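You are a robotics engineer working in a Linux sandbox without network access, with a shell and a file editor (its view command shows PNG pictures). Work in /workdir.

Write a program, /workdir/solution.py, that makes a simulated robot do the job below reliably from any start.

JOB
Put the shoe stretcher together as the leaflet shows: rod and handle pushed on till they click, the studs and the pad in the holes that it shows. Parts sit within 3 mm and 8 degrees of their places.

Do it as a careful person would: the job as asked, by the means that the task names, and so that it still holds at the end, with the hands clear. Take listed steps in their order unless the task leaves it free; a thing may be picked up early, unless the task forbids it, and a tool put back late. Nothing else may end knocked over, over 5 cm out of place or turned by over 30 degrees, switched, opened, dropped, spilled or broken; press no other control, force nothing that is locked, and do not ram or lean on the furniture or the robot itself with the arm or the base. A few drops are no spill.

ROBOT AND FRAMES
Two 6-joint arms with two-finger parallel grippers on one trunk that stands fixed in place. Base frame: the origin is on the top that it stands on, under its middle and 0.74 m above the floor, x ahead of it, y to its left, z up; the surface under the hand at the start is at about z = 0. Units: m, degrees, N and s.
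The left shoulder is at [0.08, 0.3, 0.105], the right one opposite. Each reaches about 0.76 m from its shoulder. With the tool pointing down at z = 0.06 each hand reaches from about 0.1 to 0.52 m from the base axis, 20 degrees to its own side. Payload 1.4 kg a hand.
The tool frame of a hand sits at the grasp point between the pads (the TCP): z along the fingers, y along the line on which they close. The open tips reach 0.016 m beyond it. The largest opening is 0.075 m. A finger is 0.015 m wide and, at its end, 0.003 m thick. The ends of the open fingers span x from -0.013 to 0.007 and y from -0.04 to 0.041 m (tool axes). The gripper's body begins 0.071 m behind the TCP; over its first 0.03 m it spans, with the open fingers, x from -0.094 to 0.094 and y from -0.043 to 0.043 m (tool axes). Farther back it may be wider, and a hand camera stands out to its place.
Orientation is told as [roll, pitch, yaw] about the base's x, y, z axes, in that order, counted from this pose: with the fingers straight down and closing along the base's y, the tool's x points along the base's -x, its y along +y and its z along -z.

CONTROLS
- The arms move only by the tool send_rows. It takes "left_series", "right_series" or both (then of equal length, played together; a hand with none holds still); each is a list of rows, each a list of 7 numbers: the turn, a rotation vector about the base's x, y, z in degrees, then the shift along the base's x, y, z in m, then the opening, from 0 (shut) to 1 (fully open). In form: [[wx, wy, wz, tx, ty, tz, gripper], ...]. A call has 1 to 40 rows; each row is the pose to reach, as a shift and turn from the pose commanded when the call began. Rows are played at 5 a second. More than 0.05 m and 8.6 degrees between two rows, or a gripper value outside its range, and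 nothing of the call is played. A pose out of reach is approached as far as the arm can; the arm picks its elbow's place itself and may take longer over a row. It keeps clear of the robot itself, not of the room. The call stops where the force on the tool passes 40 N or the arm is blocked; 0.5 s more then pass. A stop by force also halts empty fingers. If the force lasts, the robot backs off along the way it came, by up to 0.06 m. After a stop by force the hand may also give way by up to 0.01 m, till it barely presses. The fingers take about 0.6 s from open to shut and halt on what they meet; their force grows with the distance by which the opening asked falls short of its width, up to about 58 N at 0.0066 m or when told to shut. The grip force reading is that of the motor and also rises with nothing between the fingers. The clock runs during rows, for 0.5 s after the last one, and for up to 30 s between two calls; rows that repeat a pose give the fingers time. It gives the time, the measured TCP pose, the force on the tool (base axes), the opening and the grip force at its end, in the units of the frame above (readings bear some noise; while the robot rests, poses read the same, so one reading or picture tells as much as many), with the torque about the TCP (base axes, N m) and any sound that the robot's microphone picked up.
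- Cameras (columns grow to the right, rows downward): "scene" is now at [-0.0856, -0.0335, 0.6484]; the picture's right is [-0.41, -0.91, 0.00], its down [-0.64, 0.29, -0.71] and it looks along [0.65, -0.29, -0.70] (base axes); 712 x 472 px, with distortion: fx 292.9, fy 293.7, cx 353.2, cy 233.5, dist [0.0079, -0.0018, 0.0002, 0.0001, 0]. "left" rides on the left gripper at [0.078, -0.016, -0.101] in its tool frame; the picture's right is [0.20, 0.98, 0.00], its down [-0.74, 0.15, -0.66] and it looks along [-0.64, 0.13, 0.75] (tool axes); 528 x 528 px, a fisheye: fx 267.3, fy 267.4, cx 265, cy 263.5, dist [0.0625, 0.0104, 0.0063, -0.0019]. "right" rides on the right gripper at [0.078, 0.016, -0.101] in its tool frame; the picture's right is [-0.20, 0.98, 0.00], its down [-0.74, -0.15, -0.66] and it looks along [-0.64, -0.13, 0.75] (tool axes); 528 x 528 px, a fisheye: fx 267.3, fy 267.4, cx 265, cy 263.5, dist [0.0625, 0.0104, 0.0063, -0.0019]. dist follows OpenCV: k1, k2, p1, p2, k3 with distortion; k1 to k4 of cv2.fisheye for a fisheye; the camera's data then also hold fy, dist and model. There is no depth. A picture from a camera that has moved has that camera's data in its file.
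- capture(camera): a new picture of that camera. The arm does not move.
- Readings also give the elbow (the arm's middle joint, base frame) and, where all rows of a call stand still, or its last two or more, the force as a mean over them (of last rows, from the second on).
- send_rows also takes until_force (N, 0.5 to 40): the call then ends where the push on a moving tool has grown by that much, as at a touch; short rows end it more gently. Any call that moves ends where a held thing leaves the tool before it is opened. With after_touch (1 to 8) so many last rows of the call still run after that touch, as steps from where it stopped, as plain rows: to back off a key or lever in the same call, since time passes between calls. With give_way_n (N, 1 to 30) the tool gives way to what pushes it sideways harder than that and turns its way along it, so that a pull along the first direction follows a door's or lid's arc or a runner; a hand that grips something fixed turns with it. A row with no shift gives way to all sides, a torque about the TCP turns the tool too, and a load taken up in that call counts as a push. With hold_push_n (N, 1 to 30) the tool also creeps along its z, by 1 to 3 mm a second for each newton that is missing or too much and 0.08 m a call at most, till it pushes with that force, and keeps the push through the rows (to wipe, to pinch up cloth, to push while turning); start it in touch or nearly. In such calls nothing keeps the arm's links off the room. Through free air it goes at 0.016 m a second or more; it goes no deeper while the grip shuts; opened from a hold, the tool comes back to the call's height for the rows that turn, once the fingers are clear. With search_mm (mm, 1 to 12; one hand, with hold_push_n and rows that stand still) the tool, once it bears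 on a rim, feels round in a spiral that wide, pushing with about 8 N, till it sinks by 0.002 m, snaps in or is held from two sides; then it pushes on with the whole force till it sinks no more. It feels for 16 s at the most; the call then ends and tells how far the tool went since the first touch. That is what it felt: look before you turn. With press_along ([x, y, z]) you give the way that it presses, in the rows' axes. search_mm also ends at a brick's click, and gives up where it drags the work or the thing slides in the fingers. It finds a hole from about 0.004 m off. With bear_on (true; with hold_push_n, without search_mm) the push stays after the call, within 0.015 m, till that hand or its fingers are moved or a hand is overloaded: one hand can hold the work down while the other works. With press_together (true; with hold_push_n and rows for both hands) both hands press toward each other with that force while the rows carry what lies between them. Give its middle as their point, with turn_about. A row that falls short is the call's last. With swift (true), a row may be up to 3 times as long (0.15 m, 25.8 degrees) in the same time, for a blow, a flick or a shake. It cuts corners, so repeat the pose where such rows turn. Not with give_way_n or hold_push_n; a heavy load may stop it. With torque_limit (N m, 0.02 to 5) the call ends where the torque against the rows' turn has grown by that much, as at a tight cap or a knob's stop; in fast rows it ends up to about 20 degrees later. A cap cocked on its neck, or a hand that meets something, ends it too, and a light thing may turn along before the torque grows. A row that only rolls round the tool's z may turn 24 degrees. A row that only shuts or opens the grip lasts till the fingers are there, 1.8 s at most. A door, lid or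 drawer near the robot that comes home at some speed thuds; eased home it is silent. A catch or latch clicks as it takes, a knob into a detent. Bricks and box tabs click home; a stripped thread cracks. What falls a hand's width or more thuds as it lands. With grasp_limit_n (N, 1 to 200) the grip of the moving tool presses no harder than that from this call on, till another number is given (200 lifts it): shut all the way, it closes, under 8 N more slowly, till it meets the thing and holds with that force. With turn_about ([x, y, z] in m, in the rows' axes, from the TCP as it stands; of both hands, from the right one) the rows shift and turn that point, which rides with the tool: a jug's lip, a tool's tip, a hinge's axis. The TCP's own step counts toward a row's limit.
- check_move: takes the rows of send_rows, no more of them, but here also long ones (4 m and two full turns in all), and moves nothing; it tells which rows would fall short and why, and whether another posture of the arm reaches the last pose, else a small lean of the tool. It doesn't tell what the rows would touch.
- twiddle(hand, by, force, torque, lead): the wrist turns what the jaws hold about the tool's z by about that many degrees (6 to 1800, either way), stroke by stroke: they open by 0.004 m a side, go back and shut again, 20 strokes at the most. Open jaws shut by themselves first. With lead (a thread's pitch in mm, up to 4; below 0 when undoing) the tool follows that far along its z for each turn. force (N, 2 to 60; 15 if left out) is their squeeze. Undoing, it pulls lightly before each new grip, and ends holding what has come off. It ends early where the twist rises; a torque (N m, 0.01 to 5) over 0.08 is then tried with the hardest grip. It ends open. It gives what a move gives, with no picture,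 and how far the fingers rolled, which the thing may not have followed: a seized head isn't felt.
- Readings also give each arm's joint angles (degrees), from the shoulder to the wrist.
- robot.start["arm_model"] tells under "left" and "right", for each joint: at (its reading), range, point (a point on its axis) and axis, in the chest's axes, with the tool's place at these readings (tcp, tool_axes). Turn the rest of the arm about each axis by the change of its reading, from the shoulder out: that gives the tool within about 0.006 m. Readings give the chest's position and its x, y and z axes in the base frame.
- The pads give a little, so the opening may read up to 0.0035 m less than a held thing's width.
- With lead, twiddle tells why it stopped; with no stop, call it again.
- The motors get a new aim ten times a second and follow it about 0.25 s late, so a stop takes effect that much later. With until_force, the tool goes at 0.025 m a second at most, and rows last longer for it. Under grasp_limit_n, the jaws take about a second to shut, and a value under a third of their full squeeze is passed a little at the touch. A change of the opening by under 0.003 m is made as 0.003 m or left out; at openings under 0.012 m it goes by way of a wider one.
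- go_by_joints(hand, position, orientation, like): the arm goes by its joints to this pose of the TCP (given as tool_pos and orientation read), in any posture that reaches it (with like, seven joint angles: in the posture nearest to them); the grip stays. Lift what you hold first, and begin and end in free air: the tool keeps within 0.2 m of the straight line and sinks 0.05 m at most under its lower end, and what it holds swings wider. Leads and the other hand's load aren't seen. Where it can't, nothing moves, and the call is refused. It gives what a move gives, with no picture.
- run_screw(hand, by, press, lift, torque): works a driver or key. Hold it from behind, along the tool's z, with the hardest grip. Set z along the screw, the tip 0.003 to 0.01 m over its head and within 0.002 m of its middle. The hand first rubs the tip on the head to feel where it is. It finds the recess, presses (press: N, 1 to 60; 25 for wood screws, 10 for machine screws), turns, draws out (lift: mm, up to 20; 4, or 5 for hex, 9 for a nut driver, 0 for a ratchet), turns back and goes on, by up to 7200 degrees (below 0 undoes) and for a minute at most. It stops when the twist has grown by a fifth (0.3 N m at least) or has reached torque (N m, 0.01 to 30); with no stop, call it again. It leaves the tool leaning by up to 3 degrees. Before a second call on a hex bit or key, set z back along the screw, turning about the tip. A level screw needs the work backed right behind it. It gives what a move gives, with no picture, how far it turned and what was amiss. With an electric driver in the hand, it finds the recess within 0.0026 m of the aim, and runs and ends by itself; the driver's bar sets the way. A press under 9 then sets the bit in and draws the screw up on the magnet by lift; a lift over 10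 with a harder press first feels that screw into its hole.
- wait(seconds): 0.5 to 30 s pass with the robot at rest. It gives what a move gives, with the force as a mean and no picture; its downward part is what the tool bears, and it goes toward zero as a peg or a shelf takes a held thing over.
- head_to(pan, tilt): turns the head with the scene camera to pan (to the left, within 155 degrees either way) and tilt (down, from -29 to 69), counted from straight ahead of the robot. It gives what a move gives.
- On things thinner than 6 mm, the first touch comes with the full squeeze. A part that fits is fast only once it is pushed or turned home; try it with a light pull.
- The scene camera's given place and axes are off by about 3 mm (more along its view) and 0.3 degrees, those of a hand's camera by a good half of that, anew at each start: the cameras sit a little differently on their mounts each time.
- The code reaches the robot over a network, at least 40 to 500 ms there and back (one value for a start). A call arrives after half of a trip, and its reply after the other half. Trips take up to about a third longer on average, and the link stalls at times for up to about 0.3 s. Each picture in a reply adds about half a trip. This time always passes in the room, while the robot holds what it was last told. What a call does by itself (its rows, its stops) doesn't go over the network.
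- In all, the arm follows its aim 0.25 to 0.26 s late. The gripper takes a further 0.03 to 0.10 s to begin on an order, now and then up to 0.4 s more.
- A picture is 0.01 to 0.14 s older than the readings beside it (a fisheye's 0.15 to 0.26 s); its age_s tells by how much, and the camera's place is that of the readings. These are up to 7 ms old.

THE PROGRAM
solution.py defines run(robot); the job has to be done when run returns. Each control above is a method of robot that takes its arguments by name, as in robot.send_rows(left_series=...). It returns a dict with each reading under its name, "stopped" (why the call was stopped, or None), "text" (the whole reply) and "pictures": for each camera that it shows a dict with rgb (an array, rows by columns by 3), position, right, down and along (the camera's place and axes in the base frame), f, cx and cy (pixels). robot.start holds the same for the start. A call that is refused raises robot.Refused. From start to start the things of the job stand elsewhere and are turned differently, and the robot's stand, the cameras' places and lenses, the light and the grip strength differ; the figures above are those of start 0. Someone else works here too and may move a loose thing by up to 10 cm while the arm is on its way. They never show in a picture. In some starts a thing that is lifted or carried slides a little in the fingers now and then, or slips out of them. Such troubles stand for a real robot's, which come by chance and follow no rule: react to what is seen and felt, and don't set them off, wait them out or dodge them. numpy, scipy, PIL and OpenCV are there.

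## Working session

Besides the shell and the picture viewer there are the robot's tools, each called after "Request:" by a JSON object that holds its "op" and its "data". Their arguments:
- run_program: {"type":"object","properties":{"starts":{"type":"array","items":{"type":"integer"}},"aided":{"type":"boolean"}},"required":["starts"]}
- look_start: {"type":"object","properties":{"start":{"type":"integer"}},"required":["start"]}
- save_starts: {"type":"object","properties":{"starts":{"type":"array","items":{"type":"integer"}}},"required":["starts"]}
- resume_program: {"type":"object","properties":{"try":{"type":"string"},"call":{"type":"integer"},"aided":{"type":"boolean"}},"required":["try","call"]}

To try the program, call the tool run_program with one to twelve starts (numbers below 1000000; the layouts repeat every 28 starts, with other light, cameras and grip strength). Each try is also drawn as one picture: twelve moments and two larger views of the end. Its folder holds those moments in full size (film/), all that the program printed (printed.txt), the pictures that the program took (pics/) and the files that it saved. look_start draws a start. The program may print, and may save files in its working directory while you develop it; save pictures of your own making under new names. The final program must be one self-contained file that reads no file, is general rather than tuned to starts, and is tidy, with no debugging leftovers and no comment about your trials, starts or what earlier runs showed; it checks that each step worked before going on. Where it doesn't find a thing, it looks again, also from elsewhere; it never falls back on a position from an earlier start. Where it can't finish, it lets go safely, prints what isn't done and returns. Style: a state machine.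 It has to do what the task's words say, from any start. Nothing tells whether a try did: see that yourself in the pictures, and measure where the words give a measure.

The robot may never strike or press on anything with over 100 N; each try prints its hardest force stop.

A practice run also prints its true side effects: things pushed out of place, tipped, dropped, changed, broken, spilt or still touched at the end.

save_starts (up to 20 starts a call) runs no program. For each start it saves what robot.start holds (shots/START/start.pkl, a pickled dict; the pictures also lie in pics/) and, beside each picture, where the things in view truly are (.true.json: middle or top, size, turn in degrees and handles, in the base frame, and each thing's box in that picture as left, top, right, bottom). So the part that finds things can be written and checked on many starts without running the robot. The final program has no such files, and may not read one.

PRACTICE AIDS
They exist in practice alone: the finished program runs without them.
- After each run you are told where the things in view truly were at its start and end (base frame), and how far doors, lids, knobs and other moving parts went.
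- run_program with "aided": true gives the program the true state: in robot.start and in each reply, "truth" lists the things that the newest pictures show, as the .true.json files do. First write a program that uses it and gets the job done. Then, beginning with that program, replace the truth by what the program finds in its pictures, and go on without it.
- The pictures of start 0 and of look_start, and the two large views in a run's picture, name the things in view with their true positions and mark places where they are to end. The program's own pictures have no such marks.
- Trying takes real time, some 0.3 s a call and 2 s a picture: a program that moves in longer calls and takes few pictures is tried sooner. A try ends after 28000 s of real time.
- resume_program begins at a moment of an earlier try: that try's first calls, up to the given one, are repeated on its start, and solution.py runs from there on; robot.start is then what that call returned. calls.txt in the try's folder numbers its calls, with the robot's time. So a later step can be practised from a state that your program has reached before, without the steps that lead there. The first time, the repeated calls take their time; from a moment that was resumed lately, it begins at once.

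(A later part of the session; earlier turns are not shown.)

```bash
cd /workdir && wc -l src/*.py && cat src/f_job.py
```

```text
   196 src/a_geometry.py
   113 src/b2_parts.py
    95 src/b3_parts.py
    75 src/b_shapes.py
   101 src/c2_search.py
   473 src/c_vision.py
   290 src/d_motion.py
   166 src/e2_eyes.py
   301 src/e_plan.py
   657 src/f_job.py
  2467 total


# ---------------------------------------------------------------- the job

PARKED = {"left": np.array([60, -15, 95, 75, 0, 0]) * DEG, "right": np.array([-60, -15, 95, 75, 0, 0]) * DEG}
LOOKOUTS = [(0.24, 0.06), (0.08, 0.06), (0.15, -0.1), (-0.1, -0.1), (-0.2, 0.08), (0.15, -0.22), (-0.1, -0.22)]
BEFORE_MOUTH, FORK_PLAY = 6 * MM, 6 * MM
# Where a mouth is felt for, beside where it is seen, and the ways of feeling: (depth, aside, aside).
TRIES = np.array([(0, 0), (0, 0), (0, 1.5), (0, -1.5), (1.5, 0), (-1.5, 0), (0, 3), (0, -3)]) * MM
STRAIGHT_ON = np.array([(-BEFORE_MOUTH, 0, 0), (12 * MM, 0, 0)])
ROUND_AND_ON = np.array([(3 + 4 * t, 4.5 * t * math.cos(15 * t), 4.5 * t * math.sin(15 * t)) for t in np.linspace(0, 1, 21)]
                        + [(8, 0, 0), (20, 0, 0)]) * MM
HOME, NEARLY_HOME = 2.5 * MM, 7 * MM  # the handle pushes the spacer and the heel block the rest of their way
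BERTH = 0.035  # between the arms
MOST_SETBACKS, MOST_STEPS = 10, 500
FAR, TOO_FAR = 0.63, 0.665  # from both arms' feet: a part that is hard to take, and one that can't be taken


class State(enum.Enum):
    """Each state is named after the method of Job that does its work and gives the next state."""

    SURVEY = "survey"
    CHOOSE = "choose"
    FIND = "find"
    PLAN = "plan"
    DRAW_BOARD = "draw_board"
    DRAW_RACK = "draw_rack"
    MAKE_ROOM = "make_room"
    TAKE = "take"
    PUT_DOWN = "put_down"
    LINE_UP = "line_up"
    ENGAGE = "engage"
    SEAT = "seat"
    LET_GO = "let_go"
    CHECK = "check"
    RECOVER = "recover"
    INSPECT = "inspect"
    RETURN_BOARD = "return_board"
    FINISH = "finish"
    GIVE_UP = "give_up"
    DONE = "done"


class Job:
    """name: the part in work. leg: its present carry. holder: the hand that backs the toe block.

    home: the parts that are on. crowded: those that the arms have no room to work at together.
    drawn: how far the board has been drawn toward the robot.
    """

    def __init__(self, robot):
        self.rig = Rig(robot)
        self.world, self.eyes = self.rig.world, Eyes(self.rig)
        self.home, self.clicked, self.crowded = set(), set(), set()
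        self.name = self.leg = self.holder = self.fork = self.problem = None
        self.misses, self.drawn = 0, 0.0
        self.setbacks, self.failed = collections.Counter(), collections.defaultdict(list)

    def run(self):
        state = State.SURVEY
        for count in itertools.count():
            if state is State.DONE:
                return
            state = self.step(State.GIVE_UP if count == MOST_STEPS else state)

    def step(self, state):
        try:
            return getattr(self, state.value)()
        except (Trouble, ValueError) as trouble:
            self.problem = trouble
            self.setbacks[self.name] += 1
            return State.RECOVER if self.setbacks[self.name] < MOST_SETBACKS else State.GIVE_UP

    # -- what the states share

    def look(self, side, *needed, fresh=()):
        self.eyes.look(side, fresh)
        for name in needed:
            if name in self.eyes.lost:
                raise Trouble(f"the {name} is not where it was")

    def seat_pose(self, name):
        return self.world.pose("toe") @ PARTS[name].seat

    def off_seat(self, name):
        """Where a part's mouth is, as seen from its seat: x is how far it has yet to go."""
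        return carry(inverse(self.seat_pose(name)), self.world.pose(name)[:3, 3])

    def is_engaged(self, name):
        off, askew = self.off_seat(name), angle_between(self.world.pose(name)[:3, 0], self.seat_pose(name)[:3, 0])
        return -0.01 < off[0] < PARTS[name].entry - 6 * MM and np.linalg.norm(off[1:]) < 8 * MM and askew < 20 * DEG

    def held(self):
        """The hand that has the part in work with its grip as it is now, or None."""
        if self.leg is None or self.world.root(self.name) is None:
            return None
        side, grip = self.leg.side, self.leg.grip
        mounts = grip.mounts and self.name not in self.eyes.lost
        mounts &= not PARTS[self.name].on_rod or self.setbacks[self.name] % 4 != 3
        return side, Grip(0, self.world.relative(side, self.name), grip.point, grip.width, mounts, grip.excess)

    def distance(self, name):
        """How far a part is from the nearer arm's foot."""
        middle = carry(self.world.pose(name), SHAPES[name][0].centre)
        return min(np.linalg.norm((middle - SHOULDER[side])[:2]) for side in SIDES)

    def goal(self, distance, aside=(0, 0)):
        """The hand's pose that holds the part a distance before its seat."""
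        pose = self.seat_pose(self.name) @ shift(distance, *aside) @ self.leg.goal
        return pose @ inverse(self.world.relative(self.name, self.leg.side))

    def approach(self, side, target, tool, tolerance):
        """Brings the open hand to the pose `tool` in a thing's frame, looking at the thing on the way."""
        rig, world = self.rig, self.world
        planned = world.pose(target) @ tool
        rig.travel(side, rig.joints_for(side, backed_off(planned, HOVER)))
        self.look(side, target)
        if not self.eyes.total(self.eyes.matches, target).confirms():
            self.eyes.lost.add(target)
        for distance in (0.035, 0.018, 0, 0, 0, 0, 0):
            goal = world.pose(target) @ tool
            if target in self.eyes.lost or np.linalg.norm(goal[:3, 3] - planned[:3, 3]) > 0.02:
                raise Trouble(f"the {target} is not where it was")
            if (np.abs(carry(inverse(goal), world.pose(side)[:3, 3])) < tolerance).all():
                return
            rig.settle(side, backed_off(goal, distance), 1.0 if distance else 0.7)
            self.look(side)
        if np.linalg.norm(carry(inverse(goal), world.pose(side)[:3, 3])) > 4 * MM:
            raise Trouble(f"the {side} hand doesn't get to the {target}")

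    def view(self, point, shunned=()):
        """Looks at a point with the hand that can do so best; tells whether one can."""
        plans = [(*plan_view(self.world, side, point, shunned), side) for side in SIDES
                 if side != self.holder and not self.world.load(side)]
        cost, joints, side = min(plans, key=lambda plan: plan[0], default=(math.inf, None, None))
        if joints is not None:
            self.rig.travel(side, joints)
            self.look(side)
        return joints is not None

    def withdraw(self, side, opening, distance=0.04):
        self.rig.set_opening(side, opening)
        self.rig.move(side, backed_off(self.world.pose(side), distance))

    def hold_toe(self, side, fork):
        """Stands a hand's fingers before the toe block's nose, unless they stand there already."""
        rig, world = self.rig, self.world
        if self.holder == side and np.linalg.norm(carry(inverse(self.fork), world.relative(side, "toe")[:3, 3])) < 0.02:
            return
        self.leave_toe()
        rig.set_opening(side, MAX_OPENING)
        self.approach(side, "toe", fork, 2.5 * MM)
        self.holder, self.fork = side, fork
        rig.set_opening(side, FORK_OPENING)
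        self.nudge_toe(0)
        self.look(side, "toe")

    def nudge_toe(self, distance):
        """Brings the fork up to the nose and pushes the toe block on by a distance."""
        self.rig.glide(self.holder, self.world.pose("toe") @ shift(FORK_PLAY + distance, 0, 0) @ self.fork)
        self.world.bodies["toe"].local = self.world.bodies["toe"].local @ shift(distance, 0, 0)
        self.world.loosen("toe", 2 * SLID)

    def leave_toe(self):
        side, self.holder = self.holder, None
        if side:
            self.rig.relax([side])
            self.rig.set_opening(side, MAX_OPENING)
            self.rig.move(side, raised(backed_off(self.world.pose(side), 0.05), 0.02))
            self.world.loosen("toe", SLID)

    def park(self, side):
        if side == self.holder:
            self.leave_toe()
        if np.abs(self.world.joints[side] - PARKED[side]).max() > 8 * DEG:
            self.rig.travel(side, PARKED[side])

    def has_room_to_take(self):
        """Whether the part can be taken while the other hand stands at the toe block."""
        world, side, other = self.world, self.leg.side, OTHER[self.leg.side]
        tool, fork = world.pose(self.name) @ self.leg.grip.tool, world.joints_for(other, world.pose("toe") @ self.leg.fork)
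        return self.name not in self.crowded and all(
            are_apart({side: world.joints_for(side, backed_off(tool, way)), other: fork}, BERTH) for way in (0, HOVER))

    def holder_lean(self, push):
        return {self.holder: holding_lean(self.world, self.holder, self.world.joints[self.holder], push)}

    def brace(self):
        """Has the fork press on the mat."""
        if self.leg.fork is not None and not self.rig.lean[self.holder].any():
            self.rig.exert(self.holder_lean(0))

    def look_at_work(self, touching=False):
        """Looks at the held part before its seat; a touch moves things and bends the arm."""
        world, side = self.world, self.leg.side
        world.loosen("toe", spread([0, 0, 0.4], [1.5, 0.5, 0]) * (1 if touching else 0.4))
        if touching:
            world.loosen("board", spread([0, 0, 0.03], [0.2, 0.2, 0]))
            world.loosen(self.name, spread(0.3, 0.1))
            world.loosen_arm(side, 0.5)
        self.look(side, self.name, "toe", fresh=[self.name] * touching)

    def look_from_aside(self):
        """A hand's own camera hardly tells how far off its load is, but that of the holding hand does."""
        prior, lost = self.world.snapshot(), set(self.eyes.lost)
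        self.world.loosen(self.name, SLIPPED)
        self.eyes.look(self.leg.side, fresh=[self.name])
        self.world.loosen_arm(self.holder, 0.5)
        self.eyes.look(self.holder)
        if not self.eyes.matches[self.name].confirms():
            self.world.restore(prior)
            self.eyes.lost = lost

    def has_clicked(self):
        if self.rig.clicks:
            self.clicked.add(self.name)
        return PARTS[self.name].clicks and self.name in self.clicked

    def push(self, side, part):
        """Pushes the part home, ever harder until it clicks, with the other hand against the toe block."""
        rig, world = self.rig, self.world
        seat = self.seat_pose(self.name)
        lean = lean_for(world, side, world.joints[side], -seat[:3, 0], seat[:3, 3])
        with contextlib.suppress(Trouble):  # a stop only ends the push; what it did is seen afterwards
            for force in np.arange(6, part.push + 1, 3) if part.clicks else [part.push]:
                leans = {side: force * lean, **(self.holder_lean(force) if part.on_rod else {})}
                if self.has_clicked() or not all(bearable(world.joints[s], leans[s]) for s in leans):
                    break
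                rig.exert(leans)
        rig.relax()

    def back_out(self):
        """Draws the held part straight back if it is at or past its mouth."""
        side, off, entry = self.leg.side, self.off_seat(self.name), PARTS[self.name].entry
        if -0.01 < off[0] < entry + 0.01 and np.linalg.norm(off[1:]) < 0.015:
            way = self.seat_pose(self.name)[:3, 0] * (entry + 0.012 - off[0])
            self.rig.glide(side, shift(way) @ self.world.pose(side), step=4 * MM)

    def bring_near(self):
        """Has the held part a little way before the place where it goes on."""
        side, entry = self.leg.side, PARTS[self.name].entry
        self.back_out()
        if np.linalg.norm(self.off_seat(self.name) - (entry + 0.012) * EX) > 0.02:
            self.rig.travel(side, self.rig.joints_for(side, raised(self.goal(entry + 0.015), 0.015)))
            self.look(side, self.name, "toe")

    def lose(self, name):
        """Tells the model that a part has fallen somewhere."""
        self.world.attach(name, "board")
        self.world.loosen(name, LYING)
        self.eyes.lost.add(name)
        self.home.discard(name)
        self.clicked.discard(name)

    def set_down_here(self):
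        """The last resort for a held part: lowers it on to whatever is below and lets it go."""
        rig, world, name, side = self.rig, self.world, self.name, self.leg.side
        self.back_out()
        corners = np.vstack([carry(world.pose(name), solid.corners) for solid in SHAPES[name]])
        floor = floor_under(world, corners.mean(0))[2]
        with contextlib.suppress(Trouble):
            rig.glide(side, raised(world.pose(side), floor - corners[:, 2].min()), step=4 * MM)
        rig.set_opening(side, self.leg.grip.opening(0.018))
        self.lose(name)
        rig.move(side, backed_off(world.pose(side), 0.04))

    def slide_board(self, distance):
        """Squeezes the board between both hands and slides it along its length, pushing no harder than it takes."""
        rig, world = self.rig, self.world
        self.leave_toe()
        poses = plan_squeeze(world, distance)
        if poses is None:
            raise Trouble("there is no room to take hold of the board")

        def beside(side, gap, height):
            return world.pose("board") @ shift(0, math.copysign(gap, poses[side][1, 3]), height) @ poses[side]

        for side in SIDES:
            rig.set_opening(side, 0)
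            rig.travel(side, rig.joints_for(side, beside(side, 6 * MM, 0.04)))
            for height in (0.012, 0):
                self.look(side)
                rig.settle(side, beside(side, 4 * MM, height))
        first, tools = world.pose("board"), {side: beside(side, 0, 0) for side in SIDES}
        drawn, push, gone = self.drawn, 0, 0
        for _ in range(45):
            aim = shift(first[:3, 0] * (gone + np.clip(distance - gone, -0.008, 0.008)))
            aims = {side: rig.joints_for(side, aim @ tools[side]) for side in SIDES}
            rig.exert({side: lean_for(world, side, aims[side], squeezing_force(first, side, SQUEEZE, push),
                                      carry(aim @ tools[side], TIP_LENGTH * EZ)) for side in SIDES}, aims)
            step = np.mean([(world.pose(side) - tools[side])[:3, 3] @ first[:3, 0] for side in SIDES]) - gone
            world.bodies["board"].local = world.pose("board") @ shift(step, 0, 0)
            world.loosen("board", spread([0, 0, 0.1], [1, 1, 0]) * abs(step) / (2 * MM))
            gone, self.drawn = gone + step, drawn - gone - step
            push = np.clip(push + math.copysign(1.5, distance) * (abs(step) < 4 * MM), -0.7 * SQUEEZE, 0.7 * SQUEEZE)
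            if (distance - gone) * np.sign(distance) < 4 * MM:
                break
        rig.exert({side: np.zeros(6) for side in SIDES}, {side: world.joints[side] for side in SIDES})
        for side in SIDES:
            world.loosen_arm(side, 0.3)
            rig.move(side, raised(world.pose(side), 0.05))
< truncated lines 314-362 >
...      to_do = [name for name in PARTS if name not in self.home]
        self.name, self.leg = to_do[0] if to_do else "toe", None
        if self.eyes.lost & {"toe", "heel", self.name}:
            return State.FIND
        if any(self.distance(name) > TOO_FAR for name in to_do) and room_to_draw(self.world) > 0.02:
            return State.DRAW_BOARD
        if self.name == "handle" and self.world.bodies["handle"].parent == "rack" and self.distance("handle") > FAR - 0.01:
            if self.world.relative("rack", "board")[0, 3] > -RACK_WAY / 2:
                return State.DRAW_RACK
        return State.PLAN if to_do else State.INSPECT

    def draw_board(self):
        """Brings the board within reach."""
        self.slide_board(-room_to_draw(self.world))
        return State.CHOOSE

    def draw_rack(self):
        """Brings the handle within reach: the fingertips draw the rack a little nearer by its empty cradle."""
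        rig, world = self.rig, self.world
        for side in SIDES:
            self.park(side)
        hook = plan_hook(world)
        if hook is None:
            raise Trouble("there is no room to take hold of the rack")
        side, tool = hook
        rig.set_opening(side, 0)
        rig.travel(side, rig.joints_for(side, raised(world.pose("rack") @ tool, HOVER)))
        for height in (0.02, 0):
            self.look(side)
            rig.settle(side, raised(world.pose("rack") @ tool, height))
        start, axis = world.pose("rack") @ tool, world.pose("rack")[:3, 0]
        for way in HOOK_PLAY + RACK_WAY + np.arange(0, 0.06, 0.005):
            rig.glide(side, shift(-way * axis) @ start, step=2.5 * MM)
            gone = (start - world.pose(side))[:3, 3] @ axis - HOOK_PLAY
            if gone > RACK_WAY - 4 * MM:
                break
        world.bodies["rack"].local = world.bodies["rack"].local @ shift(-gone, 0, 0)
        world.loosen("rack", 3 * SLID)
        free = shift(HOOK_PLAY * axis) @ world.pose(side)
        rig.move(side, free, raised(free, HOVER))
        rig.set_opening(side, MAX_OPENING)
        self.look(side)
        self.view(world.pose("handle")[:3, 3])
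        if world.relative("rack", "board")[0, 3] > -RACK_WAY / 2:
            raise Trouble("the rack doesn't slide")
        return State.CHOOSE

    def find(self):
        """Looks for a lost thing: where the scene camera suggests, where it was, then all round."""
        world, eyes = self.world, self.eyes
        name = next(name for name in ("toe", "heel", self.name) if name in eyes.lost)
        places = [floor_under(world, world.pose(name)[:3, 3])] if world.is_known(name) else []
        eyes.look("scene")
        hints = eyes.patches(name, 2)
        places = [place for _, place in hints[:1]] + places + [place for _, place in hints[1:]]
        shunned = []
        if name == "toe" or self.held():
            self.leave_toe()
        for place in places + [carry(world.pose("board"), [*spot, 0]) for spot in LOOKOUTS] + places:
            if self.view(place, shunned):
                if name not in eyes.lost or eyes.search(name):
                    return State.CHOOSE
                shunned.append(world.camera_pose(eyes.picture)[:3, 3])
        for side in SIDES:
            self.park(side)
        raise Trouble(f"the {name} is nowhere to be seen")

    def plan(self):
        world, name, held = self.world, self.name, self.held()
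        engaged = self.is_engaged(name) and not held
        planner = Planner(world, name, engaged, held, self.failed[name])
        leg = planner.first_leg() or (held and planner.last_leg())
        if leg is None:
            if held:
                self.set_down_here()
            elif self.distance(name) > FAR - 0.04 and not self.drawn and room_to_draw(world) > 0.02:
                return State.DRAW_BOARD
            self.eyes.lost.add(name)
            raise Trouble(f"the {name} is out of reach")
        self.leg, body = leg, world.bodies[name]
        if engaged:
            world.attach(name, "toe")
            body.local = PARTS[name].seat @ shift(self.off_seat(name)[0], 0, 0) @ leg.goal
        else:
            body.local = body.local @ leg.twin
        return State.MAKE_ROOM

    def make_room(self):
        """Has the other hand back the toe block if the part goes on the rod, else keep away."""
        side, other = self.leg.side, OTHER[self.leg.side]
        backs = self.leg.fork is not None and (self.held() or self.is_engaged(self.name) or self.has_room_to_take())
        if not backs or self.holder != other:
            self.park(other)
            if backs and self.held():
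                self.bring_near()
            elif backs or self.holder:
                self.park(side)
        if backs:
            self.hold_toe(other, self.leg.fork)
        return State.TAKE if not self.held() else State.LINE_UP if self.leg.mounts else State.PUT_DOWN

    def take(self):
        rig, world, name, side, grip = self.rig, self.world, self.name, self.leg.side, self.leg.grip
        engaged = self.is_engaged(name)
        rig.set_opening(side, grip.opening(0.018))
        self.approach(side, name, grip.tool, np.array([1.8, 1.8, 1.3]) * MM)
        rig.set_opening(side, 0)
        if not -3.5 * MM < world.opening[side] - grip.width < grip.excess + 1 * MM:
            raise Trouble(f"the fingers did not close on the {name}")
        rig.width[side] = grip.width
        world.attach(name, side)
        world.loosen(name, spread([4, 0.7, 4], [0.4, 2, 0.4]) * (2.5 if grip.excess else 1))
        if not grip.excess:
            world.constrain(name, side, lambda pose: np.array([carry(pose, grip.point)[1] / (0.2 * MM),
                                                               *pose[[0, 2], :3] @ grip.tool[:3, 1] / (0.5 * DEG)]))
        self.misses = rig.clicks = 0
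        if engaged:
            return State.SEAT
        lifts = [raised(world.pose(side), height) for height in (0.03, 0.02)]
        lifts = [tool for tool in lifts if joint_room(world.joints_for(side, tool)).min() > JOINT_MARGIN]
        rig.move(side, lifts[0] if lifts else raised(backed_off(world.pose(side), 0.01), 0.01), step=0.008)
        world.loosen("rack", SLID)
        world.loosen(name, spread(0.5, 0.2))
        self.look(side, name, fresh=[name])
        return State.MAKE_ROOM if self.leg.mounts else State.PLAN

    def put_down(self):
        """Sets the part on the mat, to take it anew."""
        rig, world, name, side = self.rig, self.world, self.name, self.leg.side

        def goal(height):
            return raised(world.pose("board") @ self.leg.goal @ inverse(world.relative(name, side)), height)

        self.back_out()
        rig.travel(side, rig.joints_for(side, goal(LIFT)))
        self.look(side)
        rig.settle(side, goal(6 * MM))
        self.look(side)
        rig.glide(side, goal(-1.5 * MM))
        rig.set_opening(side, self.leg.grip.opening(0.018))
        world.place(name, "board", shift(*(world.relative(name, "board") - self.leg.goal)[:2, 3], 0) @ self.leg.goal, LYING)
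        rig.move(side, backed_off(world.pose(side), HOVER))
        self.look(side)
        return State.CHOOSE

    def line_up(self):
        """Brings the part's mouth before the place where it goes on, by sight."""
        rig, name, side, part = self.rig, self.name, self.leg.side, PARTS[self.name]
        aside = TRIES[self.misses] + [0, part.above]
        self.bring_near()
        rig.settle(side, self.goal(part.entry + 0.012, aside))
        if self.misses % 3 == 1 and self.leg.fork is not None:
            self.look_from_aside()
        self.brace()
        self.look_at_work()
        if self.is_engaged(name):
            raise Trouble(f"the {name} doesn't come off again")
        for tolerance in np.array([0.8, 1.0, 1.3, 2]) * MM:
            rig.settle(side, self.goal(part.entry + BEFORE_MOUTH, aside))
            self.look_at_work()
            if np.linalg.norm(self.off_seat(name)[1:] - aside) < tolerance:
                break
        return State.ENGAGE

    def engage(self):
        """Feels for the mouth: the part gets some millimetres on only where it fits."""
        rig, name, side, part = self.rig, self.name, self.leg.side, PARTS[self.name]
        for way in (STRAIGHT_ON, ROUND_AND_ON):
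            rig.glide(side, *[self.goal(part.entry - point[0], TRIES[self.misses] + point[1:]) for point in way], step=2 * MM)
            self.look_at_work(touching=True)
            if self.is_engaged(name):
                self.world.loosen(name, spread(0, np.linalg.norm(self.off_seat(name)[1:]) / MM / 2))
                self.world.constrain(name, "toe", lambda pose: carry(inverse(part.seat), pose[:3, 3])[1:] / (1 * MM))
                return State.SEAT
        self.misses = (self.misses + 1) % len(TRIES)
        if not self.misses:
            raise Trouble(f"the {name} doesn't go on")
        return State.LINE_UP

    def seat(self):
        """Slides the part along to its seat and pushes it home."""
        rig, name, side, part = self.rig, self.name, self.leg.side, PARTS[self.name]
        left = self.off_seat(name)[0]
        self.brace()
        for distance in np.linspace(left, 0, 1 + math.ceil(max(left - 3 * MM, 0) / 0.045))[1:]:
            rig.glide(side, self.goal(distance), step=2.5 * MM)
            self.look_at_work(touching=True)
            if self.off_seat(name)[0] > distance + 0.02:
                return State.LINE_UP
        self.push(side, part)
        self.look_at_work(touching=True)
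        return State.LET_GO

    def let_go(self):
        world, name, part = self.world, self.name, PARTS[self.name]
        self.rig.relax()
        left = 0 if self.has_clicked() else max(self.off_seat(name)[0], 0)
        play = np.abs(part.seat[:3, 0]) * (0 if self.has_clicked() else 3) + 0.2
        world.place(name, "toe", part.seat @ shift(left, 0, 0) @ self.leg.goal, spread([2, 0.2, 0.2], play))
        self.withdraw(self.leg.side, self.leg.grip.opening(0.008))
        world.loosen("toe", SLID)
        if name == "handle" and self.holder:
            self.nudge_toe(4 * MM)  # the heel block lags on the mat, which closes the gaps on the rod
        return State.CHECK

    def check(self):
        """A part that clicks is home once it has clicked, any other if it is seen at its seat."""
        name, part = self.name, PARTS[self.name]
        self.look(self.leg.side)
        if not self.has_clicked():
            if "toe" in self.eyes.lost:
                raise Trouble("the toe block is not where it was")
            if self.eyes.matches[name].refutes():
                self.lose(name)
                raise Trouble(f"the {name} is not on its seat")
            if part.clicks or self.off_seat(name)[0] > (NEARLY_HOME if part.on_rod else HOME):
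                raise Trouble(f"the {name} has not gone home")
        self.home.add(name)
        return State.CHOOSE

    def recover(self):
        """After a setback: goes on with a part that is still held, else gets the hands clear."""
        rig, world, name = self.rig, self.world, self.name
        if self.leg and (self.held() or not self.eyes.lost & {name, "toe"}):
            self.failed[name].append((self.leg.side, self.leg.grip))
        if rig.dropper():
            rig.width[rig.dropper()] = 0.0
            self.lose(name)
        rig.relax()
        empty = [side for side in SIDES if not world.load(side)]
        for side in empty:
            if side != self.holder:
                if rig.asked_opening[side] == 0:
                    rig.set_opening(side, min(world.opening[side] + 0.016, MAX_OPENING))
                if Obstacles(world, side).gap(world.joints[side], world.opening[side], 0.01) < 0.01:
                    with contextlib.suppress(Trouble):
                        rig.move(side, backed_off(world.pose(side), 0.03))
        if self.held() and np.linalg.norm(self.off_seat(name)) < PARTS[name].entry + 0.02:
            with contextlib.suppress(Trouble):
                self.look_at_work(touching=True)
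            if self.has_clicked():
                return State.LET_GO
            if self.is_engaged(name) and "toe" not in self.eyes.lost:
                return State.SEAT if self.setbacks[name] % 2 and name not in self.eyes.lost else State.LET_GO
        if isinstance(self.problem, Crowding):
            self.crowded.add(name)
            for side in 2 * empty:  # one hand may have to go before the other can
                with contextlib.suppress(Trouble):
                    self.park(side)
        return State.CHOOSE if name else State.SURVEY

    def inspect(self):
        """Looks once more at the parts that no click holds; one that has left its hole is taken up again."""
        world, loose = self.world, {name for name, part in PARTS.items() if not part.on_rod}
        for name in loose:
            world.loosen(name, spread(0, 2 * EZ))
        seen, missed, shunned = set(), collections.Counter(), []
        for _ in range(4):
            if seen != loose and self.view(carry(world.pose("toe"), [-0.08, 0, 0]), shunned):
                shunned.append(world.camera_pose(self.eyes.picture)[:3, 3])
                seen |= {name for name in loose if self.eyes.matches[name].confirms()}
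                missed.update(name for name in loose if self.eyes.matches[name].refutes())
        for name in loose - seen:
            if missed[name] > 1:
                self.lose(name)
        self.home -= {name for name in seen if self.off_seat(name)[0] > HOME}
        if len(self.home) < len(PARTS):
            raise Trouble("a part has left its seat")
        return State.RETURN_BOARD

    def return_board(self):
        """Slides the board back to where it was."""
        if abs(self.drawn) > 0.02:
            self.slide_board(self.drawn)
        return State.FINISH

    def finish(self):
        for side in SIDES:
            self.park(side)
        print("The shoe stretcher is put together.")
        return State.DONE

    def give_up(self):
        """Sets down what is held, puts the board back and clears the hands, as far as that goes."""
        def set_down():
            self.rig.relax()
            if self.held() and self.is_engaged(self.name):
                self.let_go()
            elif self.held():
                self.leg = Planner(self.world, self.name, held=self.held()).last_leg() or self.leg
                if not self.leg.mounts:
                    self.put_down()

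        def let_go_anyway():
            if self.held():
                self.set_down_here()

        if self.name:
            for action in (set_down, let_go_anyway, self.return_board, *[functools.partial(self.park, side) for side in SIDES]):
                with contextlib.suppress(Trouble, ValueError):
                    action()
        missing = [name for name in PARTS if name not in self.home] or ["clearing up"]
        print(f"Not done: {', '.join(missing)} ({self.problem}).")
        return State.DONE


def run(robot):
    Job(robot).run()
```

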